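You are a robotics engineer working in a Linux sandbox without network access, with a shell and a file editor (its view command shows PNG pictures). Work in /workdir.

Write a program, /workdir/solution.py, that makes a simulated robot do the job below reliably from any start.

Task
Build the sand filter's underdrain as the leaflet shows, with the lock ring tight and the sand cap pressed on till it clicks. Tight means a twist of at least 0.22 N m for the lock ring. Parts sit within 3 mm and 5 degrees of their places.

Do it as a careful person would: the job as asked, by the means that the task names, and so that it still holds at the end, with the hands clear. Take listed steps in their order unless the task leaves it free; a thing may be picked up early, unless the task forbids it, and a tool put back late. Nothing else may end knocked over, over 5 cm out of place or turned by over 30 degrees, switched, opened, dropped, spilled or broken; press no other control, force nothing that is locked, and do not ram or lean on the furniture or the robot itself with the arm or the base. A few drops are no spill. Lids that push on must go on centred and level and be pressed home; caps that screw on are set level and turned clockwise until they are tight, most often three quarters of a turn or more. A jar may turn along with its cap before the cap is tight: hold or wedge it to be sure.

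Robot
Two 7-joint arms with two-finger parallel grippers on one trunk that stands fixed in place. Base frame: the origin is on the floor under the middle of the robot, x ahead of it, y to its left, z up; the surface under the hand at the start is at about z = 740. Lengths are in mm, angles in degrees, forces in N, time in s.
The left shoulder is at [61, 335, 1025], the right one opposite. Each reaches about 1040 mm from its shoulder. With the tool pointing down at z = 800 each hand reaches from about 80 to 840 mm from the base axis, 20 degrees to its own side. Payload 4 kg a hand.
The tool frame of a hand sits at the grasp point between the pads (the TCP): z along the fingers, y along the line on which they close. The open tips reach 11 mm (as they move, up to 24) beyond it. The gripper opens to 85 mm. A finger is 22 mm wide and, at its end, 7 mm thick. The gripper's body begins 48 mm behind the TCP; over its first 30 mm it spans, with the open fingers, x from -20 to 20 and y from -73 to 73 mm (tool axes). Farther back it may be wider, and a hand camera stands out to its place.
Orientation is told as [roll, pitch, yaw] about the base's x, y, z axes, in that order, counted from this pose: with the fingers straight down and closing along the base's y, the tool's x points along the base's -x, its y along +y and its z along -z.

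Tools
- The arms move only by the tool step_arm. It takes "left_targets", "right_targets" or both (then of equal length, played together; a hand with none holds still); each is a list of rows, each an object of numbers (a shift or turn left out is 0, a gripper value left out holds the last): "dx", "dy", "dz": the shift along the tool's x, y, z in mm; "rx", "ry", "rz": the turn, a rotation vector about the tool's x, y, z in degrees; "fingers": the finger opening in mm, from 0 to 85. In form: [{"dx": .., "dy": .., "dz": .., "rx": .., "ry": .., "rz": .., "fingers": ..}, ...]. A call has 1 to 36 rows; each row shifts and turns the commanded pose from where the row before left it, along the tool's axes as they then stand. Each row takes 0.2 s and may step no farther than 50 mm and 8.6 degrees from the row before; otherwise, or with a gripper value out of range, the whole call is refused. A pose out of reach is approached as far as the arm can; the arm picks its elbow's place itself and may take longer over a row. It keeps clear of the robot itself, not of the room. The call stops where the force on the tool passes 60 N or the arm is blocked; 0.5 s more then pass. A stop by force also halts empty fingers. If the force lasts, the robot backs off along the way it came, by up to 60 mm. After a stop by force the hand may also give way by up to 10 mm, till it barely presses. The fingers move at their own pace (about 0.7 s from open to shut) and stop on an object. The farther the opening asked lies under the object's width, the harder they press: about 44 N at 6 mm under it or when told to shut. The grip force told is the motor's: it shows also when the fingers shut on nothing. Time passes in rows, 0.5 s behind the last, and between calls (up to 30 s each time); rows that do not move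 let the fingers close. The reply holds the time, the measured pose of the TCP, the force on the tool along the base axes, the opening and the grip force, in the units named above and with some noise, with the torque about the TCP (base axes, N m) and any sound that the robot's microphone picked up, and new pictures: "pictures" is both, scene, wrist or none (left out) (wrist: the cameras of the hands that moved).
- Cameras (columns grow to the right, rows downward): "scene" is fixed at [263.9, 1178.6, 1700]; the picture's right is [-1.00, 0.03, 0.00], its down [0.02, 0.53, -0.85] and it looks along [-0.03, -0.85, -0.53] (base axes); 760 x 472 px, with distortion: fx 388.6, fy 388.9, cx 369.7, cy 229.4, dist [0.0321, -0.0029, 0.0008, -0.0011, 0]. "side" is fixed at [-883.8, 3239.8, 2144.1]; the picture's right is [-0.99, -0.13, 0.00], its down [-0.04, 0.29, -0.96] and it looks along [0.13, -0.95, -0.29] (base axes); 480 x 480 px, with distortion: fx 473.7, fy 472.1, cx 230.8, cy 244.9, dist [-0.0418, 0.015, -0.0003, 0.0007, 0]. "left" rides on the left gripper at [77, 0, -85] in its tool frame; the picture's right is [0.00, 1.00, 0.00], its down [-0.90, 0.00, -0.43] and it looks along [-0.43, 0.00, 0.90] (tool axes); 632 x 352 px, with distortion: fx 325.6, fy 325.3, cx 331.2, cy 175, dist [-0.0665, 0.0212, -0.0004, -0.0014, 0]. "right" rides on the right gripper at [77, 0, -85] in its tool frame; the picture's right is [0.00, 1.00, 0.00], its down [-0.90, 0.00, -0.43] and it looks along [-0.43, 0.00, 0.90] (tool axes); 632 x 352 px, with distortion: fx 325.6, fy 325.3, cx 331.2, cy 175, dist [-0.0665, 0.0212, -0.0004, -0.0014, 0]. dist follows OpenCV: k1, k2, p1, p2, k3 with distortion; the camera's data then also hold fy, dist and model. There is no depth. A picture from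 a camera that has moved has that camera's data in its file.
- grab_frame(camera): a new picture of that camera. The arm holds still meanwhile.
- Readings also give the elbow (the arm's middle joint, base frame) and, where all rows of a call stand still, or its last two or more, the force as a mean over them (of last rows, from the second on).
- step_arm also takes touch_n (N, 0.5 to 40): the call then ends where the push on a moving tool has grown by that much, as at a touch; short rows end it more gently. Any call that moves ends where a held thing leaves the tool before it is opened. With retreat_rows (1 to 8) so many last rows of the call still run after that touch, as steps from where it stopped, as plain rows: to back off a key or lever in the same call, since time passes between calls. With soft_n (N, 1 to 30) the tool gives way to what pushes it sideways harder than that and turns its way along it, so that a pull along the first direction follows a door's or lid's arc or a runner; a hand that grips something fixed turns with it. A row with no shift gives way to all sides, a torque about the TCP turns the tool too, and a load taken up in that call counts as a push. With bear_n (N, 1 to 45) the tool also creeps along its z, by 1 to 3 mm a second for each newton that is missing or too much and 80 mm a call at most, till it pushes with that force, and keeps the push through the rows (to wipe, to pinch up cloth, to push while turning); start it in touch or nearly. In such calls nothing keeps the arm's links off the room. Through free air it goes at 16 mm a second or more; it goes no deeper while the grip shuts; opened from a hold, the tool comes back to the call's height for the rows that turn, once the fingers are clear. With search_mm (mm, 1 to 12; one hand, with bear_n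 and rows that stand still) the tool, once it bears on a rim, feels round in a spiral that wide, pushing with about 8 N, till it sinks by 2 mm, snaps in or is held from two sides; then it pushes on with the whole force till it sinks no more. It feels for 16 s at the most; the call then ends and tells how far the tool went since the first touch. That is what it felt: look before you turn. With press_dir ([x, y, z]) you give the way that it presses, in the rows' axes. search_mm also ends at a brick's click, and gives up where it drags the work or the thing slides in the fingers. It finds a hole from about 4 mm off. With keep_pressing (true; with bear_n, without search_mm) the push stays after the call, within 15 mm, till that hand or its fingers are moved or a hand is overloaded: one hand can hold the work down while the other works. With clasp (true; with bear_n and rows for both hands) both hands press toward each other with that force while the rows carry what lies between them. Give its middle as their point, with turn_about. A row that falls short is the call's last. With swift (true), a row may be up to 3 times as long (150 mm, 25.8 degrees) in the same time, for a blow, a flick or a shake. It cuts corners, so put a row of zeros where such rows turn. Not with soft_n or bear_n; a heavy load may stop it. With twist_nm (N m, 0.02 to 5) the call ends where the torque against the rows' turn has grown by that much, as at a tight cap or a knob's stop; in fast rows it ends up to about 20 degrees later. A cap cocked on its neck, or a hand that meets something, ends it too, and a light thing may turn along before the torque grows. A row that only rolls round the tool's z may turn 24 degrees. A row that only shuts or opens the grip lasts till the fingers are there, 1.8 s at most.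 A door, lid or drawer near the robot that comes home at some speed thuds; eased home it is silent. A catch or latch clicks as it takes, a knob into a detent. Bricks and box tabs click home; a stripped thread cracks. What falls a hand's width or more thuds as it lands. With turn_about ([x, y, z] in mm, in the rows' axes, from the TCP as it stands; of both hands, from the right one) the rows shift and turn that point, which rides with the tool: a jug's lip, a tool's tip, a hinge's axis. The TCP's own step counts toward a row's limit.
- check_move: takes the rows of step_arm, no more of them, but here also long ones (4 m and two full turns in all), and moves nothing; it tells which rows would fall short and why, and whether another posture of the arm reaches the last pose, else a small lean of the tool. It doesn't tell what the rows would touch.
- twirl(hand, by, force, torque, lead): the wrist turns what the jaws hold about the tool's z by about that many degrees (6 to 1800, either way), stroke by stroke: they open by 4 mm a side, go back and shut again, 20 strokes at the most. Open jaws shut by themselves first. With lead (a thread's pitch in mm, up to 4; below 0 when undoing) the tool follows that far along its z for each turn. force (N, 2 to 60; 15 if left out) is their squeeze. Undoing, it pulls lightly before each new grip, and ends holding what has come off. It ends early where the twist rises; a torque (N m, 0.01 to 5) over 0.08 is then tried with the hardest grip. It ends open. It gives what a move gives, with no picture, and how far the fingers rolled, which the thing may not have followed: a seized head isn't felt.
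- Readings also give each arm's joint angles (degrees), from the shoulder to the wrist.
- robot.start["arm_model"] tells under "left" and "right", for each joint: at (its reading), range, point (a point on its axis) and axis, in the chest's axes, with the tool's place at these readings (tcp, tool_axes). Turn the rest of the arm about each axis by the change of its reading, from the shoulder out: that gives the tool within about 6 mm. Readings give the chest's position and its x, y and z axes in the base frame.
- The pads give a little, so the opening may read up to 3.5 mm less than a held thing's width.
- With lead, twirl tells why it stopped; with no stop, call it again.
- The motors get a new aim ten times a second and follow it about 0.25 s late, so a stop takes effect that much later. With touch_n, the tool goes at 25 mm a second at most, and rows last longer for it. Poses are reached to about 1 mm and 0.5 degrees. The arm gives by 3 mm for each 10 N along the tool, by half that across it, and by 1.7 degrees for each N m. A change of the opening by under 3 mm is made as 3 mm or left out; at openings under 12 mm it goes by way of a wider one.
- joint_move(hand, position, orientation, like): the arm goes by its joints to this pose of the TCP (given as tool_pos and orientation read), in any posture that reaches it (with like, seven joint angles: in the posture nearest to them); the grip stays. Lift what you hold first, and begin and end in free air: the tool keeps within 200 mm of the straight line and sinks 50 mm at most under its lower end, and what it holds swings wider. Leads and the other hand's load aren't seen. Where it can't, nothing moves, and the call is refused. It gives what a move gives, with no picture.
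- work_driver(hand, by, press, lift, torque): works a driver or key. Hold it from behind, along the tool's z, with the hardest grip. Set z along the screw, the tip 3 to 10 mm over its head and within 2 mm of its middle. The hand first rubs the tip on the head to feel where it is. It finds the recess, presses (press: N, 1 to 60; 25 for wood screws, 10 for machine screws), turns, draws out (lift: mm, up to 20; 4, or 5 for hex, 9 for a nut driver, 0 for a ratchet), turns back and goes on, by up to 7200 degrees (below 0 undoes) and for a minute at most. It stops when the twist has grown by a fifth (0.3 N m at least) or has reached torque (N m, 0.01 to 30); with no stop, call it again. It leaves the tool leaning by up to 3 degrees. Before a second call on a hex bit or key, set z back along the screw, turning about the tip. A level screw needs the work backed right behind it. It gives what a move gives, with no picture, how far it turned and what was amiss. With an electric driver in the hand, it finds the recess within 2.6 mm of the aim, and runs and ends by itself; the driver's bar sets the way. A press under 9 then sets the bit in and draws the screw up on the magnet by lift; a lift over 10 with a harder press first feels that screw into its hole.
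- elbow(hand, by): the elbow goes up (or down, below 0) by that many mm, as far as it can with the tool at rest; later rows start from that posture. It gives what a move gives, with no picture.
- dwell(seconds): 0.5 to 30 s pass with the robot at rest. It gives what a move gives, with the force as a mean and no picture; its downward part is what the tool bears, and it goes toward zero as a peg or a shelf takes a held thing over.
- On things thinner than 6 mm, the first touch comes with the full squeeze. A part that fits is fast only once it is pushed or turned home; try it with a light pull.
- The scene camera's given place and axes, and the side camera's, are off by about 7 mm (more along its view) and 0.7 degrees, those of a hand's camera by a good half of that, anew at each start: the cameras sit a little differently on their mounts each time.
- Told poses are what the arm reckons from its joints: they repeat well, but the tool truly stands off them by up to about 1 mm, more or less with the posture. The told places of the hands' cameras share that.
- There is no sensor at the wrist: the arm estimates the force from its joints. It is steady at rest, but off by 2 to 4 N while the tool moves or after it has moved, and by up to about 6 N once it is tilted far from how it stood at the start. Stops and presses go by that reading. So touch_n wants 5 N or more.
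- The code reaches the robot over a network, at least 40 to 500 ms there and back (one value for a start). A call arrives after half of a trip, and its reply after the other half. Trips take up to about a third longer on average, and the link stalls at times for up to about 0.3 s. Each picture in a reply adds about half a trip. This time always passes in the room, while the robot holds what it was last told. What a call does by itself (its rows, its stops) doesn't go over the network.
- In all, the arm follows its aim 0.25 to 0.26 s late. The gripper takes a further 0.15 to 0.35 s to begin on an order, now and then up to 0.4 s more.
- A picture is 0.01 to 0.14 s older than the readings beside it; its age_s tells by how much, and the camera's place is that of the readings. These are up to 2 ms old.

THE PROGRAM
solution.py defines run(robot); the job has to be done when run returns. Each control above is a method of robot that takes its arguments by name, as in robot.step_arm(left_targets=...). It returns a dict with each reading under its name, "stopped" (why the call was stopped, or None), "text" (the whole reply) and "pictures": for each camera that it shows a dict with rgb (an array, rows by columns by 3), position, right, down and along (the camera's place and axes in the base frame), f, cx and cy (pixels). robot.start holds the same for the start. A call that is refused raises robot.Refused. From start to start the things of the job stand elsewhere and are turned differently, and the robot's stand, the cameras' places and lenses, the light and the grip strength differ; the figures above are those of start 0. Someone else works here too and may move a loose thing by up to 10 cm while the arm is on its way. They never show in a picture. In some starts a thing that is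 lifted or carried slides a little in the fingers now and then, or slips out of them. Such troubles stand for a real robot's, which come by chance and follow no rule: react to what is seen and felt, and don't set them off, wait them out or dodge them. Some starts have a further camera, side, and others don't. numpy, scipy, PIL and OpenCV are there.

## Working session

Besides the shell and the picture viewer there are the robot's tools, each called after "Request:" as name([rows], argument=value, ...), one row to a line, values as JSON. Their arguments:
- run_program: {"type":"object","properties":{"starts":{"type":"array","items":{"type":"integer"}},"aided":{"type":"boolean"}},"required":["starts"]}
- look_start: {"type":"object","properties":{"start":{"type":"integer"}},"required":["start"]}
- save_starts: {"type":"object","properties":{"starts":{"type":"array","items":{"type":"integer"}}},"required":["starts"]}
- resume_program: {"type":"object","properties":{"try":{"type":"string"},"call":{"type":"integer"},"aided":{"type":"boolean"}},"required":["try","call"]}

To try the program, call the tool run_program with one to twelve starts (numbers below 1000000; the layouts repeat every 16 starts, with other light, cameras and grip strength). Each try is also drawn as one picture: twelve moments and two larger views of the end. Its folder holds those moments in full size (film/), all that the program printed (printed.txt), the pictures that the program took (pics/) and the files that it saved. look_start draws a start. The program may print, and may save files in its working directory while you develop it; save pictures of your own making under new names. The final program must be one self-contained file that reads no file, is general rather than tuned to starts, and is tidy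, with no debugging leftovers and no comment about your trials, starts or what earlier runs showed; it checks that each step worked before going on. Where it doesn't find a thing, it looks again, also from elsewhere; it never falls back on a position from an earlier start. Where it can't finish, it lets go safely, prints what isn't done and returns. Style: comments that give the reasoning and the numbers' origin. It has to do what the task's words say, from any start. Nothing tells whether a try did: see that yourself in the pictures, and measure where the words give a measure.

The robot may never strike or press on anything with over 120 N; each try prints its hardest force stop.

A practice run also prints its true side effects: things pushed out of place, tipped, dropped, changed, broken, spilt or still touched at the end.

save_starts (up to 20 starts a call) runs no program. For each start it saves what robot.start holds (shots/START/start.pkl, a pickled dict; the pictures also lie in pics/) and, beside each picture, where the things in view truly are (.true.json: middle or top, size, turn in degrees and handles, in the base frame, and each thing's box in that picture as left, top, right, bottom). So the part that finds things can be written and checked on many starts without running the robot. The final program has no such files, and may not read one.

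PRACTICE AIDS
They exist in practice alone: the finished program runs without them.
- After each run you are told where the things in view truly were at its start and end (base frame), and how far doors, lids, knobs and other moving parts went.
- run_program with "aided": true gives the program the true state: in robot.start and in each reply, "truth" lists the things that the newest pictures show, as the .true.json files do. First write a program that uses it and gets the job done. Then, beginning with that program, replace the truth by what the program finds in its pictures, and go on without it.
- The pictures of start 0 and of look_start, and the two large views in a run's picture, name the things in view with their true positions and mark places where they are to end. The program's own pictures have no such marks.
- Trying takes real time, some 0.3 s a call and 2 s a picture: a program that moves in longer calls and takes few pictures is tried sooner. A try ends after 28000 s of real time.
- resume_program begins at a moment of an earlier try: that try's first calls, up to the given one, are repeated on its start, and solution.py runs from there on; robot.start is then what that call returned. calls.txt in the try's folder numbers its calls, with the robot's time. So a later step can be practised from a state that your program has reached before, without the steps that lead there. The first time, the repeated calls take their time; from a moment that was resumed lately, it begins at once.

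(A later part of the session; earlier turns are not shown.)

```bash
cd /workdir && export OMP_NUM_THREADS=1 OPENBLAS_NUM_THREADS=1 && cat dev/final.sh && cat dev/build.sh && ls runs | tail -15 && ls /tmp/tail_RUN.py
```

```text
#!/bin/bash
# final.sh -> solution.py without the dev lines
cd /workdir; cat src/*.py | grep -v '#D *$' > solution.py; python3 -c "import solution" && wc -l solution.py
#!/bin/bash
# build.sh [main file]  -> dev build with logging
cd /workdir; cat src/*.py dev/debug.py ${1:-/dev/null} > solution.py; python3 -c "import solution" && rm -f log.txt && wc -l solution.py
045_start6318
045_start7319
045_start81320
045_start91321
046_start313
047_start313
048_start313
049_start313
050_start313
051_start313
052_start313
053_start313
054_start313
055_start313
056_start313ls: cannot access '/tmp/tail_RUN.py': No such file or directory
```

```bash
cd /workdir && cat src/80_job.py
```

```text
# ---------------------------------------------------------------------------
# The job.
# ---------------------------------------------------------------------------

STAR = 134.0                                    # from the hub's axis to the laterals' ends
WEDGE = 108.0                                   # from the hub's axis to where the laterals are held back
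THREAD, LEAD = 55.0, 3.0                        # where the lock ring meets its thread, and its travel in one turn
TIGHT = 0.32                                    # N m: the 0.22 asked for, with an ample margin
JUST_TIGHT = 0.26                               # where a weak grip gives no more: 0.22 and the reading's noise
# A lateral swings about its neck, 42 from its middle, and the neck has 0.75 of play:
# up to this angle its middle stays within the 3 mm allowed.
SKEW = 3.0
OVER_SEAL = 28.0                                # finger tips over the spigot's rim: a seal hanging from it stands up to 22 high
PATIENCE = 14                                   # steps in a row that may bring the job no further


def slots(hub):
    """The laterals' poses round a hub: knob inside the wall, collar outside, lying on the table."""
    return [hub @ pose(level(a) * (STAR - 50) + Z * 14, turn(Z * a) @ turn(Y * 90)) for a in range(0, 360, 45)]


def slot_tool(slot):
    """The tool pose that holds a lateral in a slot, with the camera over the hub."""
    return pose(slot[:3, 3] + Z * (tip_reach(LATERAL.width) - 11), tool_axes(heading(slot[:3, 2])))


class Job(Hands):
    def __init__(self, robot):
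        super().__init__(robot)
        self.site = None                        # the hub's pose for the building
        self.tight = self.clicked = self.straight = False

    def loose(self, *kinds):
        return [t for t in self.world.things if not t.built_in and t.kind in (kinds or PARTS)]

    def in_star(self, thing, centre):
        """In the way of a lateral or, if it is tall, of the hand that brings one."""
        spare = 45 if thing.cloud[:, 2].max() > self.world.table + 40 else 12
        return np.linalg.norm(thing.cloud[:, :2] - centre[:2], axis=1).min() < STAR + spare

    def choose_site(self):
        """A place that both hands reach, with room for the laterals and the fewest things to be cleared off it."""
        world, hub = self.world, self.world.one(HUB)
        fixed = [t for t in world.things if t.kind not in PARTS]
        places = [np.array([x, y, world.table]) for x in range(380, 640, 10) for y in range(-200, 201, 10)]
        best = np.inf, None
        for place in places:
            # The highest that a hand gets is over the pipe's top, or holding the pipe over the hub.
            top = pose(place + Z * 270, DOWN)
            # The left hand is to reach every notch; the farthest lies straight away from its shoulder.
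            far = pose(place + level(heading(place - self.left.shoulder)) * (STAR - 50) + Z * 70, DOWN)
            spans = [norm(self.left.wrist(far))] + [norm(arm.wrist(top)) for arm in self.arms]
            short = max(STAR + 10 - world.room_on_table(place), max(spans) - FARTHEST + 15)
            if short > 20 or any(self.in_star(t, place) for t in fixed):
                continue
            cost = max(short, 0) + norm(place - hub.pose[:3, 3]) / 1000 + abs(place[0] - 500) / 500 + abs(place[1]) / 500
            for thing in self.loose():
                if thing is not hub and self.in_star(thing, place):
                    under_hub = thing_clearance(HUB, pose(place), thing.cloud) < 15
                    cost += 2 if thing.kind is PIPE else 0.3 if thing.kind is LATERAL and not under_hub else 1
            if cost < best[0]:
                best = cost, place
        if best[1] is None:
            raise Setback("there is no room to build")
        # The last joint can't turn the camera toward the elbow, so no notch should point straight away from it.
        self.site = min((pose(best[1], turn(Z * yaw)) for yaw in range(0, 45, 3)),
                        key=lambda site: max(abs(self.left.twist(slot_tool(slot))) for slot in slots(site)))
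        log('SITE', best[0], self.site[:3, 3], heading(self.site[:3, 0]), [round(self.left.twist(slot_tool(s))) for s in slots(self.site)]) #D

    @staticmethod
    def can_put(arm, at, points, gap):
        thing, tool = arm.held, at @ inverse(arm.grip)
        return (arm.reaches(tool, 10) and arm.reaches(viewpoint(tool)) and abs(arm.twist(tool)) < 140
                and thing_clearance(thing.kind, at, points) >= gap
                and clearance(arm, tool, arm.opening + 14, points) >= gap / 2)

    def free_spot(self, arm, taker=None):
        """The nearest pose off the site where the held thing can be set down, and taken again from straight above.

        If the hand can't lean far enough to set it right, it goes as far as it can."""
        world, thing, kind, taker = self.world, arm.held, arm.held.kind, taker or arm
        points, centre = world.obstacles(but=[thing]), self.site[:3, 3]
        places = [np.array([x, y, world.table]) for x in range(300, 801, 20) for y in range(-600, 601, 20)]
        places = [p for p in places if world.room_on_table(p) > kind.size + 10 and norm(p - centre) > STAR]
        places.sort(key=lambda p: norm(p - thing.middle))
        rooms = [(p, np.linalg.norm(points[:, :2] - p[:2], axis=1).min()) for p in places]
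        right, yaw = righting_pitch(kind, arm.grip[:3, 2]), yaw_of(arm.aim)

        def put(place, pitch, spin=0):
            return kind.laid(place, tool_axes(yaw + spin, pitch) @ arm.grip[:3, :3])

        pitches = [p for p in np.linspace(right, 0, int(abs(right) / 2) + 1)
                   if headroom(arm, put(centre, p) @ inverse(arm.grip), arm.opening + 14) > 7]
        for pitch, gap in product(pitches[::5], (35, 20, 10)):
            for place in (p for p, room in rooms if room > kind.radius + gap):
                for spin in (0, 30, -30, 60, -60, 90, -90, 120, -120, 150, -150, 180):
                    at = put(place, pitch, spin)
                    if self.can_put(arm, at, points, gap):
                        there = Thing(kind, at)
                        there.settle(world.table)
                        again = next(usual_grasps(there, world.table))[1]
                        if (not self.in_star(there, centre + unit(place - centre) * 15)
                                and taker.reaches(again, 25) and (kind is not LATERAL or abs(taker.twist(again)) < 140)):
                            log('   spot', place, 'pitch', pitch, 'of', right, 'spin', spin, 'gap', gap) #D
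                            return at
        raise Setback("there is no room to set the %s down" % kind.name)

    def relocate(self, things, taker=None):
        """Move the first of these things that the fingers can get at to a free spot, or else what lies next to it."""
        first = things[0]
        neighbours = [t for t in self.loose() if norm(t.middle - first.middle) < t.kind.size + first.kind.size + 25]
        for thing in things + sorted(neighbours, key=lambda t: norm(t.middle - first.middle)):
            grasp, ready = self.any_grasp(thing), thing.ready(self.world.table)
            if grasp:
                arm = self.pick(thing, grasp)
                log('RELOCATE') #D
                self.set_down(arm, self.free_spot(arm, taker))
                if not ready:                   # how it has settled is looked at afresh
                    thing.doubt = 30.0
                return None
        return self.drag(first)

    def place_hub(self):
        hub = self.world.one(HUB)
        for thing in self.loose():
            if thing is not hub and self.in_star(thing, self.site[:3, 3]):
                if thing.kind is not LATERAL or thing_clearance(HUB, self.site, thing.cloud) < 12:
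                    return self.relocate([thing])
        grasp = self.best_grasp(hub, usual_grasps)
        if grasp is None:
            return self.relocate([hub])
        arm, points = self.pick(hub, grasp), self.world.obstacles(but=[hub])
        poses = sorted((self.site @ pose(rotation=turn(Z * a)) for a in range(0, 360, 45)),
                       key=lambda p: norm(turn_vector(p[:3, :3] @ hub.pose[:3, :3].T)))
        poses = [p for p in poses if self.can_put(arm, p, points, 8)]
        self.set_down(arm, poses[0] if poses else self.free_spot(arm))
        hub.built_in = bool(poses) and not hub.doubt and norm(hub.pose[:3, 3] - self.site[:3, 3]) < 10
        return None

    def built(self, kind):
        return next((t for t in self.world.all(kind) if t.built_in), None)

    def move_built(self, change):
        for thing in self.world.things:
            if thing.built_in:
                thing.pose = change @ thing.pose

    def refit(self, pictures, thing, kind=None):
        """Refit one built-in part, or a feature of it, and move all that is built in along with it."""
        kind, others = kind or thing.kind, self.world.others(thing)
        fit = refine(pictures, kind, thing.pose, others=others, reaches=(5, 3, 2, 1.5, 1.5))
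        if fit.support < 0.6 and kind is thing.kind:
            fit = best_fit([fit, refind(pictures, kind, thing.pose, 110, others=others)])
        change = fit.pose @ inverse(thing.pose)
        log('   refit', kind.name, fit.support, fit.share, fit.pose[:3, 3], 'moved', fit.pose[:3, 3] - thing.pose[:3, 3], heading(change[:3, 0])) #D
        if fit.support < 0.4:                   # the hub's black edges on black bring it down to 0.7 as it is
            raise Setback("the %s isn't where it was" % kind.name)
        self.move_built(change)
        if self.built(LATERAL):
            self.site = self.world.one(HUB).pose

    def find_hub(self, pictures):
        """The hub slides easily, so it is looked for each time, by the parts of it that still show."""
        hub = self.world.one(HUB)
        self.refit(pictures, self.built(LOCK) or self.built(COVER) or hub)
        if not self.built(LOCK) and not self.loose(LATERAL):
            self.refit(pictures, hub, MOUTH)    # what the next part goes over; the cover has a millimetre of play
        return hub

    def find_laterals(self, pictures):
        """Refit the laterals round the hub, and from their necks its turn. Returns those that were seen in a notch."""
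        hub, laterals, seen = self.world.one(HUB), self.world.all(LATERAL), []
        spokes = np.array([level(a) * r + Z * 20 for a in range(0, 360, 45) for r in range(60, 130, 8)])

        def white(yaw):
            points = carry(hub.pose, spokes @ turn(Z * yaw).T)
            return sum(np.isin(p.class_at(p.project(points)), (WHITE, GREY)).sum() for p in pictures)

        yaws = np.arange(-22.5, 22.5, 1.5)
        counts = np.array([white(yaw) for yaw in yaws])
        yaw = heading(sum(level(8 * a) for a in yaws[counts > 0.7 * counts.max()])) / 8
        hub.pose = hub.pose @ pose(rotation=turn(Z * yaw))
        for lateral, slot in zip(laterals, slots(hub.pose)):
            lateral.pose = slot
        for lateral in laterals:
            # It can swing by 6 degrees about its neck.
            starts = (lateral.pose @ pose(Z * -42, turn(X * skew)) @ pose(Z * 42) for skew in (0, -3, 3, -6, 6))
            others = self.world.others(lateral)
            fit = best_fit(refine(pictures, LATERAL, start, others=others) for start in starts)
            if fit.support > 0.65 and fit.share > 0.6 and right_way_round(pictures, fit, ON_TABLE, others) is fit:
                lateral.pose = fit.pose
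                seen.append(lateral)
        if seen:
            necks = [heading(carry(inverse(hub.pose) @ t.pose, Z * -42)) for t in seen]
            hub.pose = hub.pose @ pose(rotation=turn(Z * np.median(wrap(np.array(necks), 45))))
        log('   laterals', len(seen), heading(hub.pose[:3, 0]), [np.round(self.off_slot(t)[1:], 1) for t in seen]) #D
        return seen

    def off_slot(self, lateral):
        """The slot nearest to a lateral, and how many mm and degrees it lies off that."""
        slot = min(slots(self.world.one(HUB).pose), key=lambda s: norm(s[:3, 3] - lateral.middle))
        return slot, norm(lateral.middle - slot[:3, 3]), wrap(heading(lateral.axis) - heading(slot[:3, 2]))

    def slip_in(self, arm, slot):
        """Lower the held lateral into its notch. The wall has only 0.7 mm of play between collar and knob."""
        def at(up, out):
            return shifted(slot, Z * up + slot[:3, 2] * out) @ inverse(arm.grip)

        # The collar passes the wall first, well outside. Then the knob does, drawn inward.
        arm.settle(at(26, 1.5))
        way = (22, 1.5), (17, 1.5), (17, -0.2), (17, -0.2), (12, -0.2), (8, 0.2), (6, 0.7)
        stop = arm.follow([at(up, out) for up, out in way], touch_n=7)
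        log('   mid', stop, (arm.held.middle - slot[:3, 3]) @ slot[:3, :3]) #D
        # The collar catches 3 mm over the table unless the knob is drawn up against the wall.
        for out in (0.7, 1.5, 2.3) if not stop else ():
            arm.follow([at(5, out), at(2, out), at(-1, out), at(-4, out)], touch_n=7)
            log('   down', (arm.held.middle - slot[:3, 3]) @ slot[:3, :3], arm.force, arm.joints) #D
            if arm.held.middle[2] < slot[2, 3] + 1.8:
                return
        raise Setback("a lateral didn't go into its notch")

    def add_lateral(self):
        world, hub = self.world, self.world.one(HUB)
        free = [n for n, slot in enumerate(slots(hub.pose))
                if not any(t.built_in and norm(t.middle - slot[:3, 3]) < 20 for t in world.all(LATERAL))]

        def blockers(n, gap=6):
            slot = slots(hub.pose)[n]
            return [t for t in self.loose() if thing_clearance(LATERAL, slot, t.cloud) < gap
                    or gap_to_boxes(hand_boxes(LATERAL.width + 14), carry(inverse(slot_tool(slot)), t.cloud)) < gap]

        tools = [slot_tool(slot) for slot in slots(hub.pose)]
        able = [(arm, n) for arm in self.arms for n in free
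                if arm.reaches(shifted(tools[n], Z * 40), -5) and abs(arm.twist(tools[n])) < 170]
        if not able:
            raise Setback("a notch is out of reach")
        options = []
        for lateral in self.loose(LATERAL):
            grasps_by = {arm: self.best_grasp(lateral, usual_grasps, [arm], max_lean=0) for arm in self.arms}
            for arm, n in able:
                grasp = grasps_by[arm]
                if grasp and blockers(n) in ([], [lateral]):
                    cost = grasp.cost + abs(arm.twist(tools[n]) - arm.twist(grasp.tool)) / 60
                    options.append((cost - 30 * self.in_star(lateral, hub.middle), lateral, grasp, n))
        if not options:
            in_the_way = [t for n in free for t in blockers(n) if t.kind is not LATERAL]
            return self.relocate(in_the_way + self.loose(LATERAL), able[0][0])
        _, lateral, grasp, n = min(options, key=lambda option: option[0])
        arm = self.pick(lateral, grasp)
        log('INSERT', n, 'twist', arm.twist(slot_tool(slots(hub.pose)[n]))) #D
< truncated lines 251-436 >
...el and centred on its seat; in doubt, from three sides."""
        kind, step = thing.kind, np.copysign(70, arm.twist(arm.tool))
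        thing.pose = self.seat_of(kind, height)
        for spin in (0, step, step):
            if spin:
                self.travel(arm, arm.within_reach(pose(thing.middle, turn(Z * spin)) @ pose(-thing.middle) @ arm.aim))
            picture, others = arm.look(), self.world.others(thing)
            starts = thing.pose, slide(picture, kind, thing.pose, evidence(picture, kind), 5)[1]
            fit = best_fit(refine([picture], kind, start, FREE, others=others) for start in starts)
            log('   seated', fit.support, fit.share, fit.pose[:3, 3] - thing.pose[:3, 3], angle_between(fit.pose[:3, 2], thing.axis)) #D
            truth(thing.kind.name, 'filter hub') #D
            # Half of the pipe's outline lies against the white laterals, and the shield's is green on teal.
            if fit.support > {PIPE: 0.5, SHIELD: 0.62}.get(kind, 0.7) and self.on_seat(fit.pose, thing.pose):
                thing.built_in = True
                return
        thing.built_in, thing.doubt = False, 30.0
        raise Setback("the %s isn't on its seat" % kind.name)

    def add_part(self, thing):
        kind, seat = thing.kind, self.seat_of(thing.kind)
        if self.on_seat(thing.pose, seat):
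            thing.pose, thing.built_in = seat, True
            return None
        if kind is SEAL and norm((thing.middle - seat[:3, 3])[:2]) < 16:        # it hangs on the spigot
            arm = self.use(self.working)
        else:
            lean = 90 if kind is PIPE else 0
            grasp = thing.ready(self.world.table) and self.best_grasp(thing, usual_grasps, max_lean=lean)
            if not grasp:                       # a leaning grasp only fetches it to where it can be taken upright
                return self.relocate([thing])
            arm = self.pick(thing, grasp)
            arm.sounds.clear()                  # the cap's click may come as soon as it is put on
            self.thread_on(arm)
            if kind is LOCK:                    # a third of a turn, so that it stays level when it is let go
                arm.nudge(-Z * 1.5)
                arm.roll(120, lead=LEAD, twist_nm=0.4)
            self.let_go(arm)
        if kind is SEAL:
            thing.pose = self.seat_of(SEAL)
            self.press_seal(arm)
        return self.confirm(arm, thing, THREAD - LEAD / 3 if kind is LOCK else None)

    def wedge(self, arm):
        """Stand the other hand's shut fingers between two laterals, leaning clear of this hand as it rolls."""
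        world, hub, helper = self.world, self.world.one(HUB), self.other(arm)
        things = world.obstacles()
        hand = box_cloud(hand_boxes(LOCK.width + 10), 30)
        swept = np.vstack([carry(arm.tool @ pose(rotation=turn(Z * a)), hand) for a in range(0, 360, 20)])
        best = np.inf, None
        for between in np.arange(22.5, 360, 45):
            out = hub.pose[:3, :3] @ level(between)
            side = angle_between(out, level(heading(helper.shoulder - hub.middle)) + helper.sign * Y)
            for lean in (30, 40) if side < 90 else ():
                for yaw in range(0, 360, 20):
                    axes = turn(np.cross(Z, out) * lean) @ tool_axes(yaw)
                    tool = pose(hub.pose[:3, 3] + out * WEDGE + Z * 11 - axes[:, 2] * tip_reach(0), axes)
                    way = (tool, backed(tool, 30), backed(tool, 60))
                    if all(helper.reaches(p, 5) and abs(helper.twist(p)) < 150 for p in way):
                        gap = min(headroom(helper, tool, 0), clearance(helper, tool, 0, swept) - 10,
                                  *(clearance(helper, p, 0, things) for p in way))
                        if gap > 4:
                            best = min(best, (side / 10 + lean / 10 - min(gap, 14), tool), key=lambda b: b[0])
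        if best[1] is None:
            raise Setback("there is no room to hold the hub")
        log('WEDGE', best[0], best[1][:3, 3] - hub.pose[:3, 3], to_rpy(best[1][:3, :3]), helper.twist(best[1])) #D
        self.travel(helper, backed(best[1], 60), fingers=0)
        self.expect(helper.go(best[1], 15, touch_n=8))
        helper.rest()
        return helper

    def screw_stroke(self, arm, ring, feel):
        """Grip the ring and turn it as far as the wrist goes, or till it is tight. Returns the greatest twist felt."""
        def screw(angle, **options):
            start = arm.tool
            stop = arm.roll(angle, lead=LEAD, **options)
            turned = wrap(heading((inverse(start) @ arm.tool)[:3, 0]) - angle / 2) + angle / 2
            ring.pose = shifted(ring.pose, -Z * LEAD / 360 * turned)
            return stop

        def to_go():
            return (ring.pose[2, 3] - self.world.table - LOCK.seat) / LEAD * 360

        arm.set_fingers(LOCK.width - 11)
        if arm.opening < LOCK.width - 6:
            raise Setback("the fingers didn't close on the lock ring")
        zero = feel()                           # the reading creeps by up to 0.1 N m, so it is counted from here
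        arm.nudge(-Z * 1.5)                     # about 3 N, to keep the thread in touch
        if to_go() > 35:
            screw(min(to_go() - 25, arm.room_to_roll(1)), twist_nm=0.6)
            if feel() - zero < TIGHT:
                zero = feel()
            elif to_go() > 360:
                raise Setback("the lock ring binds before it is down")
        log('   stroke', to_go(), arm.room_to_roll(1), zero, arm.tool[:3, 3], arm.reply['stopped']) #D
        # Once the star is held, each degree adds up to 0.26 N m, and a stop by torque would come too late.
        twists = [feel() - zero]
        while to_go() < 35 and arm.room_to_roll(1) > 5 and twists[-1] < TIGHT:
            self.expect(screw(1 if twists[-1] > 0.08 else 2 if to_go() > -90 else 4))
            twists.append(feel() - zero)
            log('   twist', to_go(), twists[-1], arm.reply[arm.side + '_torque'][2]) #D
            if max(twists[:-8], default=0) > max(0.15, *twists[-8:]):      # it grows no more: the pads slip
                break
        return max(twists)

    def tighten(self):
        """Screw the lock ring down in strokes while the other hand holds the star back and feels the twist."""
        hub, ring, arm = self.built(HUB), self.built(LOCK), self.use(self.working)

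        def over_ring(yaw):
            return pose(ring.pose[:3, 3] + Z * (LOCK.tips + tip_reach(LOCK.width)), tool_axes(yaw))

        yaw = min(range(0, 360, 10), key=lambda a: abs(arm.twist(over_ring(a)) + 140))
        self.travel(arm, viewpoint(over_ring(yaw)), fingers=LOCK.width + 12)
        picture = arm.look()
        self.find_hub([picture])
        self.find_laterals([picture])
        self.come_down(arm, over_ring(yaw))
        helper = self.wedge(arm)
        lever, twist = carry(helper.tool, Z * 18) - hub.pose[:3, 3], 0.0

        def feel():
            """A resting arm's force reading is steady, unlike the torque reading of the turning one."""
            return np.cross(arm.reply[helper.side + "_force"], lever)[2] / 1000

        for stroke in range(9):                 # four or five strokes make the three turns
            twist = max(twist, self.screw_stroke(arm, ring, feel))
            if twist >= (TIGHT if stroke < 6 else JUST_TIGHT):
                print("The lock ring holds a twist of %.2f N m." % twist)
                return self.release_ring(arm, ring)
            arm.set_fingers(LOCK.width + 11)
            height = max(over_ring(0)[2, 3], arm.tool[2, 3] - 3)
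            self.expect(arm.go(pose((*arm.tool[:2, 3], height), tool_axes(yaw_of(arm.tool)))))
            self.expect(arm.roll(-arm.room_to_roll(-1)))
        raise Setback("the lock ring doesn't get tight")

    def release_ring(self, arm, ring):
        helper = self.other(arm)
        self.expect(arm.roll(-4))               # takes the load off the other hand
        self.expect(helper.go(backed(helper.aim, 70)))
        self.park(helper)
        # The laterals have 6 degrees of play and trail when the hub turns. Turned on till all
        # of them trail, and then back by just over half of that play, they point straight out.
        arm.roll(14, 3)
        arm.roll(-4.7, 1)
        self.move_built(pose(np.append(arm.tool[:2, 3] - ring.pose[:2, 3], 0)))
        arm.hold(ring, ring.pose)
        self.let_go(arm)
        ring.pose = self.seat_of(LOCK, LOCK.seat)
        picture = arm.look()
        self.find_hub([picture])
        self.find_laterals([picture])
        self.tight = True
        truth('lateral', 'filter hub', 'lock') #D

    def press_cap(self):
        """Press on the cap's top with the shut fingers, harder and harder, till it is heard to click."""
        arm, cap = self.use(self.working), self.built(CAP)
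        tool = pose(carry(cap.pose, Z * CAP.length) + Z * tip_reach(0), tool_axes(yaw_of(arm.aim)))
        self.travel(arm, backed(tool, 12), fingers=0)
        arm.settle(backed(tool, 8), 0.6)
        if self.lower(arm, 16) > 13:
            raise Setback("the fingers didn't meet the cap")
        for push in (15, 25, 35, 45):
            if not self.heard_click():
                arm.follow([arm.aim] * 8, bear_n=push)
                log('   press', push, arm.tool[2, 3] - tip_reach(0) - self.world.table, arm.force, arm.sounds) #D
        if not self.heard_click():
            arm.nudge(-Z * 16, step=2)          # the arm gives 3 mm for each 10 N: up to about 53 N
        self.clicked = self.heard_click()
        self.expect(arm.go(viewpoint(arm.aim)))
        self.confirm(arm, cap)
        if not self.clicked:
            raise Setback("the cap didn't click")

    def heard_click(self):
        return any(re.search("snap|click", sound) for sound in self.working.sounds)

    def straighten(self, lateral):
        """Straddle a lateral near its end and shut the fingers to just over its width, in line with its notch."""
        slot, points = self.off_slot(lateral)[0], self.world.obstacles(but=[lateral])
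        tips = carry(slot, Z * 22) - Z * 7
        for arm in sorted(self.arms, key=lambda a: a is not self.working):
            for pitch in (0, 10, 20):           # the camera points outward, and the hand may lean away from the basket
                axes = tool_axes(heading(slot[:3, 2]) + 180, pitch)
                tool = pose(tips - axes[:, 2] * tip_reach(LATERAL.width), axes)
                way = (tool, backed(tool, 25), backed(tool, 50))
                if all(arm.reaches(p) and abs(arm.twist(p)) < 160 and clearance(arm, p, 50, points) > 8 for p in way):
                    self.travel(self.use(arm), backed(tool, 50), fingers=50)
                    self.come_down(arm, tool)
                    arm.set_fingers(LATERAL.width + 1.5)
                    arm.set_fingers(LATERAL.width + 14)
                    return self.expect(arm.go(backed(tool, 50), 15))
        raise Setback("the fingers can't get at a crooked lateral")

    def inspect(self):
        """Look at the finished work, and set crooked laterals straight."""
        pictures = self.look_at_work()
        self.find_hub(pictures)
        seen = self.find_laterals(pictures)
        truth('lateral', 'filter hub', 'lock', 'cover', 'seal', 'pipe', 'basket', 'shield', 'cap') #D
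        crooked = [t for t in seen if abs(self.off_slot(t)[2]) > SKEW]
        for lateral in crooked:
            self.straighten(lateral)
        if len(seen) < 8:
            raise Setback("only %d laterals are seen in their places" % len(seen))
        self.straight = not crooked

    def next_step(self):
        if not self.prepared:
            return self.prepare()
        if self.working and self.working.flipped:
            self.park(self.working)
        if self.world.missing():
            return self.search()
        if self.site is None:
            return self.choose_site()
        due = min(self.loose(), key=lambda t: PARTS.index(t.kind), default=None)
        fallen = [t for t in self.loose() if not t.ready(self.world.table) and (t is not due or t.kind in (HUB, LATERAL))]
        if fallen:
            return self.relocate(fallen)
        if self.loose(HUB):
            return self.place_hub()
        if self.loose(LATERAL):
            return self.add_lateral()
        if self.built(LOCK) and not self.tight:
            return self.tighten()
        if due:
            return self.add_part(due)
        if not self.clicked:
            return self.press_cap()
        return self.inspect()

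    def recover(self):
        """After a setback: both hands clear, and what is still held set down on a free spot."""
        for arm in sorted(self.arms, key=lambda a: a is self.working):
            self.withdraw(arm)
            if arm is not self.working or arm.flipped:
                self.park(arm)
            if arm.held is not None:
                self.set_down(arm, self.free_spot(arm))
            elif arm is self.working:
                self.look(arm)

    def left_to_do(self):
        todo = ["build in: " + t.kind.name for t in self.loose()] + ["find: " + kind.name for kind in self.world.missing()]
        checks = ((self.tight, "tighten the lock ring"), (self.clicked, "press the cap on"),
                  (self.straight, "check the laterals"))
        return todo + [text for done, text in checks if not done]

    @staticmethod
    def attempt(step, *arguments):
        """Whether a step went through. Whatever stops it, the hands still have to be cleared afterwards."""
        try:
            step(*arguments)
        except Exception as why:
            print("Setback:", why)
            log('SETBACK', why if isinstance(why, Setback) else __import__('traceback').format_exc()) #D
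            return False
        return True

    def build(self):
        """Take step after step, until the job is done or gets no further."""
        shortest, idle, well = np.inf, 0, True
        while self.left_to_do() and idle < PATIENCE:
            well = (well or self.attempt(self.recover)) and self.attempt(self.next_step)
            left = len(self.left_to_do())
            shortest, idle = min(left, shortest), 0 if left < shortest else idle + 1
            mark(self) #D
        if not well:
            self.attempt(self.recover)

    def give_up(self, arm):
        """Lower what a hand still holds onto whatever is under it, and let go."""
        arm.nudge(-Z * (arm.held.cloud[:, 2].min() - self.world.table), touch_n=7)
        self.let_go(arm)

    def finish(self):
        """Leave the hands empty and clear of the work."""
        for arm in sorted(self.arms, key=lambda a: a is self.working):
            if arm.held is not None:
                self.attempt(self.give_up, arm)
            self.attempt(self.park, arm)


def run(robot):
    job = Job(robot)
    job.build()
    job.finish()
    todo = job.left_to_do()
    print("Not done: " + "; ".join(todo) if todo else "The underdrain is built.")
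```

```bash
cd /workdir && sed -n 248,440p src/80_job.py
```

```text
        _, lateral, grasp, n = min(options, key=lambda option: option[0])
        arm = self.pick(lateral, grasp)
        log('INSERT', n, 'twist', arm.twist(slot_tool(slots(hub.pose)[n]))) #D
        self.travel(arm, shifted(tools[n], Z * 40))
        picture = self.look(arm)
        self.check_grip(arm, picture)
        slot = slots(self.find_hub([picture]).pose)[n]
        if not alike(slot_tool(slot), tools[n], 15, 15):
            hub.built_in = bool(self.built(LATERAL))    # a bare hub is put back on the site
            raise Setback("the hub has been moved")
        if blockers(n, 3) not in ([], [lateral]):
            raise Setback("something lies before the notch")
        self.slip_in(arm, slot)
        lateral.built_in = True
        self.let_go(arm)
        lateral.pose = slot
        fit = world.track(arm.look(), lateral)[0]
        log('   seated', fit.support, fit.share, (fit.pose[:3, 3] - slot[:3, 3]) @ slot[:3, :3], angle_between(fit.pose[:3, 2], slot[:3, 2])) #D
        if fit.support < 0.55 or not alike(fit.pose, slot, 6, 9):
            lateral.built_in, lateral.doubt = False, 30.0
            raise Setback("a lateral doesn't lie in its notch")
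        return None if self.loose(LATERAL) else self.check_star()

    def look_at_work(self):
        """Pictures of the work from three sides."""
        arm, hub, pictures = self.use(self.working), self.built(HUB), []
        for twist in sorted((-120, 0, 120), key=lambda t: t * np.copysign(1, -arm.twist(arm.tool))):
            yaw = heading(hub.middle - arm.shoulder) + 180 - twist
            view = pose(hub.pose[:3, 3] + Z * 280 - level(yaw) * 45, tool_axes(yaw))
            self.travel(arm, arm.within_reach(view), fingers=85)
            pictures.append(arm.look())
        return pictures

    def check_star(self):
        """The cover will lock the laterals in, so all of them are looked at once more before it goes on."""
        pictures = self.look_at_work()
        self.refit(pictures, self.built(HUB))
        seen = self.find_laterals(pictures)
        for lateral in self.world.all(LATERAL):
            if lateral not in seen:
                lateral.built_in, lateral.doubt = False, 30.0
        if len(seen) < 8:
            raise Setback("only %d laterals are seen in their notches" % len(seen))

    def line_up(self, arm, twist):
        """Look at the spigot or the pipe from just beside the held part. Returns the frame at its top."""
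        kind, post = arm.held.kind, self.built(PIPE) or self.built(HUB)
        beside = pose((kind.radius + 18, 0, PIPE_SLIDE + 7 if kind is PIPE else 22))
        for _ in range(3):
            top = carry(post.pose, Z * post.kind.length)
            views = {a: pose(top, turn(Z * a)) @ beside @ inverse(arm.grip) for a in range(0, 360, 10)}
            yaw = min(views, key=lambda a: (not arm.reaches(views[a]), abs(arm.twist(views[a]) - twist)))
            self.travel(arm, views[yaw])
            picture = arm.look()
            self.check_grip(arm, picture)
            if post.kind is HUB:
                self.find_hub([picture])
            else:
                self.find_pipe([picture])
            found = pose(carry(post.pose, Z * post.kind.length), swing(Z, post.axis) @ turn(Z * yaw))
            if norm(found[:3, 3] - top) < 8:    # else it was seen at too much of a slant
                return found
        raise Setback("the hub doesn't stay in its place")

    def find_pipe(self, pictures):
        """The pipe may lean a little in the bore."""
        pipe = self.built(PIPE)
        fit = refine(pictures, PIPE, pipe.pose, (3, 3, 0, 1, 1, 0),
                     others=self.world.others(pipe), reaches=(8, 5, 3, 2, 1.5))
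        log('   pipe', fit.support, fit.share, fit.pose[:3, 3] - self.world.one(HUB).pose[:3, 3], fit.pose[:3, 2] * 175) #D
        if fit.support < 0.5:
            raise Setback("the standpipe isn't where it was")
        pipe.pose = fit.pose

    def hook_seal(self, arm, top):
        """The inner finger fills the seal's hole, so the seal has to drop the last 22 mm. It only drops if no
        part of it lies on the rim: its far side is hooked over the spigot, drawn up against it, and levelled."""
        def at(out, up, tilt):
            return top @ pose((0, out, up), turn(X * -tilt)) @ inverse(arm.grip)

        # A tilt of 12 degrees puts the far side 3 mm under the rim and the near side 4 mm over it.
        arm.settle(at(2, 9, 12))
        self.expect(arm.go(at(2, 0.5, 12), 4, touch_n=7))
        self.expect(arm.go(at(-1.2, 0.5, 12)))
        arm.follow([at(-0.9, -0.5, 8), at(-0.6, -1.5, 4), at(-0.3, -2.2, 2), at(-0.2, -3.5, 1)], touch_n=6)

    def find_seal(self, picture):
        """Refit the seal on the spigot, where it may hang at any height and lean any way, and the hub under it."""
        hub, seal, votes = self.built(HUB), self.world.one(SEAL), evidence(picture, SEAL)
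        # With 1 mm of play it can lean by 10 degrees on the spigot, and by up to 60 where it hangs from the rim.
        hangs = [pose(Z * up) for up in (SEAL.seat, 44, 50, 56, HUB.length)]
        hangs += [pose(Z * up, turn(level(a) * tilt))
                  for up, tilt in ((44, 10), (52, 10), (56, 20), (57, 38), (57, 55)) for a in range(0, 360, 30)]
        starts = (slide(picture, SEAL, hub.pose @ hang, votes, 15)[1] for hang in hangs)
        fit = best_fit(refine([picture], SEAL, start, FREE, others=[hub], reaches=WIDE) for start in starts)
        log('   find seal', fit.support, fit.share, carry(fit.pose, SEAL.middle) - hub.pose[:3, 3], angle_between(fit.pose[:3, 2], Z)) #D
        truth('seal', 'filter hub') #D
        if fit.support < 0.6:
            seal.doubt = 30.0
            raise Setback("the sealing ring isn't on the spigot")
        seal.pose = fit.pose
        # Hooking it on draws the hub along. The steeper it hangs, the farther the spigot lies toward its high side.
        places = [np.append((seal.pose[:3, 3] - seal.axis * d)[:2], hub.pose[2, 3]) for d in (0, 3, 6, 9, 12)]
        mouth = best_fit(refine([picture], MOUTH, pose(place), others=self.world.others(hub)) for place in places)
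        self.move_built(pose(mouth.pose[:3, 3] - hub.pose[:3, 3]))
        self.refit([picture], hub, MOUTH)

    def wipe_seal(self, arm):
        """A straight push only wedges a side that hangs on the rim, so the shut fingers wipe it down and outward.

        A seal that hangs steeply would only rock under them. They go into its hole first, and draw it to the middle."""
        seal, foot = self.world.one(SEAL), self.built(HUB).pose[:3, 3]
        high = level(heading(-seal.axis))

        def tips_at(out, up):
            return pose(foot + high * out + Z * (HUB.length + up + tip_reach(0)), tool_axes(yaw_of(arm.aim)))

        start, end = (13, 12.5), (26, -0.5)     # the seal's wall lies from 17.5 to 25 off the axis
        if seal.tilt > 35:                      # the shut fingers have 3 mm of room in its hole
            start, end = (np.dot(seal.middle - foot, high) - 10, 2), (3.5, 2)
        elif seal.tilt > 24:                    # it still lies across the rim, and a push beyond the rim would tip it over
            start, end = (4, 14), (22, 2)
        arm.set_fingers(0)
        self.expect(arm.go(tips_at(start[0], OVER_SEAL)))
        if not arm.go(tips_at(*start), 6, touch_n=8):
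            arm.settle(tips_at(*start), 0.8)
        arm.go(tips_at(*end), 3, touch_n=12)
        log('   wiped seal', start, bool(arm.reply['stopped']), carry(arm.tool, Z * tip_reach(0)) - foot, arm.force) #D
        self.expect(arm.nudge(Z * (OVER_SEAL - end[1]), step=10))

    def press_seal(self, arm):
        """The seal may catch aslant as it drops. The fingers straddle the spigot and push it home, one on its high side."""
        def over_spigot(yaw, up=OVER_SEAL):
            return pose(self.seat_of(SEAL, HUB.length + up + tip_reach(38))[:3, 3], tool_axes(yaw))

        seal, yaw = self.world.one(SEAL), yaw_of(arm.aim)
        depth = HUB.length + 8 - SEAL.seat - SEAL.length
        for _ in range(6):
            self.travel(arm, over_spigot(yaw), fingers=38)
            self.find_seal(arm.look())
            high, on_rim = heading(-seal.axis), seal.cloud[:, 2].max() > self.world.table + HUB.length + 2
            if on_rim or seal.tilt > 8:
                yaw = min(high + 90, high - 90, key=lambda a: abs(arm.twist(over_spigot(a))))
                self.travel(arm, over_spigot(yaw))
            if on_rim:
                self.wipe_seal(arm)
                continue
            arm.settle(over_spigot(yaw, 8), 0.8)
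            got = self.lower(arm, depth, touch=9)
            log('   pressed seal', got, 'of', depth, arm.force) #D
            self.expect(arm.nudge(Z * got, step=15))
            if got > depth - 4:
                break
        self.expect(arm.go(viewpoint(over_spigot(yaw, 0))))

    def thread_on(self, arm):
        """Lower the held part over the spigot or the pipe, or the pipe into the spigot, down to where it rests."""
        thing, kind = arm.held, arm.held.kind
        rest = self.seat_of(kind)[2, 3]
        first = -140 if kind is LOCK else np.clip(arm.twist(arm.tool), -100, 100)
        # Further tries look from other sides, from where a picture errs in other ways.
        for twist in first - np.copysign((0, 70, 140), first):
            top = self.line_up(arm, twist)
            if kind is SEAL:
                return self.hook_seal(arm, top)
            drift = np.zeros(3)
            for aside in (0, 0, 1, -1):         # the play is under 1 mm, and the arm drifts by as much on its way down
                arm.settle(top @ pose(X * aside - drift + Z * 5) @ inverse(arm.grip))
                self.lower(arm, thing.pose[2, 3] - rest + 5)
                log('   lowered', carry(inverse(top), thing.pose[:3, 3]), 'height', thing.pose[2, 3] - self.world.table, 'seat', kind.seat, arm.force) #D
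                if thing.pose[2, 3] < rest + 4:     # a held part's height is known to about 2.5 mm
                    return None
                drift = np.clip(drift + (carry(inverse(top), thing.pose[:3, 3]) - X * aside) * (0.7, 0.7, 0), -1, 1)
            self.expect(arm.nudge(Z * (top[2, 3] + 15 - thing.pose[2, 3]), step=10))
        raise Setback("the %s doesn't go on" % kind.name)

    def seat_of(self, kind, height=None):
        """Where a part rests when it is put on: on the hub's axis, or on the pipe's if it rides on that."""
        post = self.built(PIPE) if kind in (BASKET, SHIELD, CAP) else self.built(HUB)
        height = height or (THREAD if kind is LOCK else kind.seat)
        return post.pose @ pose(Z * (self.world.table + height - post.pose[2, 3]))

    @staticmethod
    def on_seat(at, seat):
        """One picture gives the height to about 2 mm and the tilt to 3 degrees; the limits are twice that and more."""
        return norm(at[:3, 3] - seat[:3, 3]) < 5.5 and angle_between(at[:3, 2], seat[:3, 2]) < 8

    def confirm(self, arm, thing, height=None):
        """See that a part which has been let go sits level and centred on its seat; in doubt, from three sides."""
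        kind, step = thing.kind, np.copysign(70, arm.twist(arm.tool))
        thing.pose = self.seat_of(kind, height)
        for spin in (0, step, step):
            if spin:
```

```bash
cd /workdir && export OMP_NUM_THREADS=1 OPENBLAS_NUM_THREADS=1 && dev/final.sh && python3 dev/lint.py; ls /tmp/*.py dev/
```

```text
2297 solution.py
unused top ['run']
attrs set, never read set()
unused in locate {'taken'}
long []
['    log = np.log(cv2.GaussianBlur(rgb, (0, 0), 0.9) + 6)', '    trials = []', '            trials += [(*slide(picture, kind, at, votes, 8), kind, tilt, votes) for _, at in tried[:3]]', '    trials.sort(key=lambda t: -t[0])', '    for total, at, kind, tilt, votes in trials[:7]:', '        if total < max(0.6 * trials[0][0], 30):', '    step, trials = 12 if kind.size > 45 else 20, []', '            trials.append((sum(totals), shifted(at, shift)))', '    poses = [at for _, at in sorted(trials, key=lambda t: -t[0])[:40]]']
/tmp/bk.py
/tmp/cov.py
/tmp/e.py
/tmp/e1.py
/tmp/e2.py
/tmp/final_042.py
/tmp/final_044.py
/tmp/fl.py
/tmp/fs.py
/tmp/fs2.py
/tmp/m.py
/tmp/res.py
/tmp/rv.py
/tmp/rv2.py
/tmp/sh.py
/tmp/t.py
/tmp/t1.py
/tmp/t2.py
/tmp/t3.py
/tmp/t4.py
/tmp/t5.py
/tmp/t6.py
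/tmp/t7.py
/tmp/tail_038_start114.py
/tmp/tail_039_start111.py
/tmp/tail_040_start8.py
/tmp/tail_041_start12.py
/tmp/v.py
/tmp/v2.py

dev/:
base.py
build.sh
cal3r.npy
check.py
colstat.py
debug.py
drop.py
ed.py
final.sh
final_044.py.bak
lg.sh
lib.py
lint.py
m_a.py
m_b.py
m_c.py
m_h.py
m_prep.py
m_s.py
m_s2.py
meas.py
meas1.py
meas2.py
mont.py
prof.py
rect.py
resume.sh
sheet.py
t_detect.py
t_odd.py
t_plan.py
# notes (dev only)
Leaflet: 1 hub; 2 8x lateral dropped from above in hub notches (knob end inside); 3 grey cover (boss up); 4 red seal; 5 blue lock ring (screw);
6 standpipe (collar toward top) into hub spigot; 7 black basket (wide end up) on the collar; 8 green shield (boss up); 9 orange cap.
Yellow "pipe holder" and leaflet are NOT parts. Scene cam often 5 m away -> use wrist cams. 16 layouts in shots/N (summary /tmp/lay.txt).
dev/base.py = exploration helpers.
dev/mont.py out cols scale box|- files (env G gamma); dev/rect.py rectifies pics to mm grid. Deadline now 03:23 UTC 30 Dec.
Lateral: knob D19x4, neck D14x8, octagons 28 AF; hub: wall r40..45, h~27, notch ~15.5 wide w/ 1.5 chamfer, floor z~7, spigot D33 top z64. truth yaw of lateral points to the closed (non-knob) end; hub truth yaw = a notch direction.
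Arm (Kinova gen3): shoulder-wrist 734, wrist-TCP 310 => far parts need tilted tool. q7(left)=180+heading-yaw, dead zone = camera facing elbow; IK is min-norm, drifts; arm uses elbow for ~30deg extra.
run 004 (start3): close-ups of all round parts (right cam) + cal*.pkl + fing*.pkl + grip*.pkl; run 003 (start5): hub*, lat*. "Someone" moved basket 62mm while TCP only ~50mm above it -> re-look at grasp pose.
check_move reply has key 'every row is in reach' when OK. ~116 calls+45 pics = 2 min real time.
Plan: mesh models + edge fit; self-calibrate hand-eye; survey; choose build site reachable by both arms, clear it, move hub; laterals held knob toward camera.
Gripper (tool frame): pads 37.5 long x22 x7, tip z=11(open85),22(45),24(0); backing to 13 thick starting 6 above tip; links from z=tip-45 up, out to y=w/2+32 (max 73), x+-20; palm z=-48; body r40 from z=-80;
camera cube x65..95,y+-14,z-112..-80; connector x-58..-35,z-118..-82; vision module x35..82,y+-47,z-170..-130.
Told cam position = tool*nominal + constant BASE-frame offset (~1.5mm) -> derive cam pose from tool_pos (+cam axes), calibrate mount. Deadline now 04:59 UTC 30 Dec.
Source is split in src/NN_*.py, concatenated by dev/build.sh into solution.py
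Measured (dev/meas*.py): hub R45, wall ri40, notch floor z7, teeth top 24.3, halfwidth 7.5, chamfer 1.7x3, floor z4, spigot r16 (thread 16.4 from z~32), bore top r14.4, H64.
lateral (centre 0): knob -50..-46 r9.25; neck ..-38.3 r7; collar ..-32; tube r12.3; end 42.5..50; seated centre 84.1 from hub axis (+-0.7).
cover r17.5..44.2 rim h3, boss r25.8 h13.5; lock r17.4..27.8 h16; seal r17.5..25 h7.5; shield r13..29 rim1.5 boss r17.7 from z3.5 to 12; cap r16.5 h15.5 cone to r6.4 at 22.6; basket bottom r~19, ring r25..28.5 z22..32; pipe r10..12.5 h175 collar r16.3 z113..116
Arm: rows are relative to COMMANDED pose; stiction +-0.5mm, measured pose accurate; ~2.3N/mm axial; after touch stop cmd pose = where it got, gives way till ~0N. closed tips touch table at TCP z=764.
Lateral insertion idea: descend 1.5mm outward to axis z~31 (collar beside wall, knob still free), move in to -0.4, descend. shots/16..55 saved too.
Table always shaded teal; colour classes rel. to table median (log R/G, B/G, G) separate well. Layout of start n = n%16 exactly (only hands' start, light, cams differ). Always `export OMP_NUM_THREADS=1`.
src/: 10 geometry,20 mesh,30 parts,40 vision,50 arm,60 world,70 job. dev/build.sh dev/m_xxx.py = dev build (adds dev/debug.py logging: pNNN.png/pkl per picture, log(), save_state/load_state). dev/lib.py = offline import + overlay helpers.
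Survey+calibration (m_prep) works on starts 0,3 (run 008). (Don't cat /tmp/lay.txt: long.)
Wrote 65_grasps, 70_hands, 80_job (lines ending "#D" are dev logs -> runs/N/log.txt; strip in final). dev/m_a.py main. run 009: start3 got 8 laterals+cover in.
Seal squashes: outside grip fails; WALL grip (fingers 0, reads 10.2, axis 19.3 aside) holds. Slides in fingers ~3mm along gravity (start0). dev/resume.sh STATE main.py + resume_program(try, call); dev/ed.py sub/between helpers.
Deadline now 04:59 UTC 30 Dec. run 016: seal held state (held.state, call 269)
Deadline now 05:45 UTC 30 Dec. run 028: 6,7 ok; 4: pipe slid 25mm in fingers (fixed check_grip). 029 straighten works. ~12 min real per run
run 030: 8-11 all OK. Next: 031 = 12..15 aided; then final file (strip #D)
run 031 (12-15) ok; 032 (96-103): 98 failed: shoulder singularity at park -> flipped posture; added LEAN, unflip, new park/overview

- 043 (aided dev, check_star/right_way_round) 3/3. 044 (final build /tmp/final_044.py, starts 300-311, unaided) 12/12.
- 045 (same build, 312-315, 4316, 5317, 6318, 7319, 81320, 91321, 101322, 611323) 11/12; 313 failed: seal hooked at ~50 deg over the spigot wall after the wipe, drag loop
  313 cause: fingers shut at the height of a 30-deg seal's top, shoved hub 5 mm, wipe then flipped the seal to 51 deg. Fix in src: OVER_SEAL=28, steep starts in find_seal, wipe_seal (draw for steep). Test: dev/resume.sh runs/046_start313/s17.state dev/m_h.py; resume 045_start313 call 258 (30 deg) / 263 (51 deg), aided
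  draw (tilt>35) works: 052-054 all ended seated. Full wipe (13,12.5)->(26,-0.5) flips 26-30 deg rings to 49 (recoverable by draw). Trying shorter wipe for tilt>24. Old stuck cases: resume 038_start114 call 295, 039_start111 283, 040_start8 249, 041_start12 235 with dev/build.sh /tmp/tail_RUN.py
```

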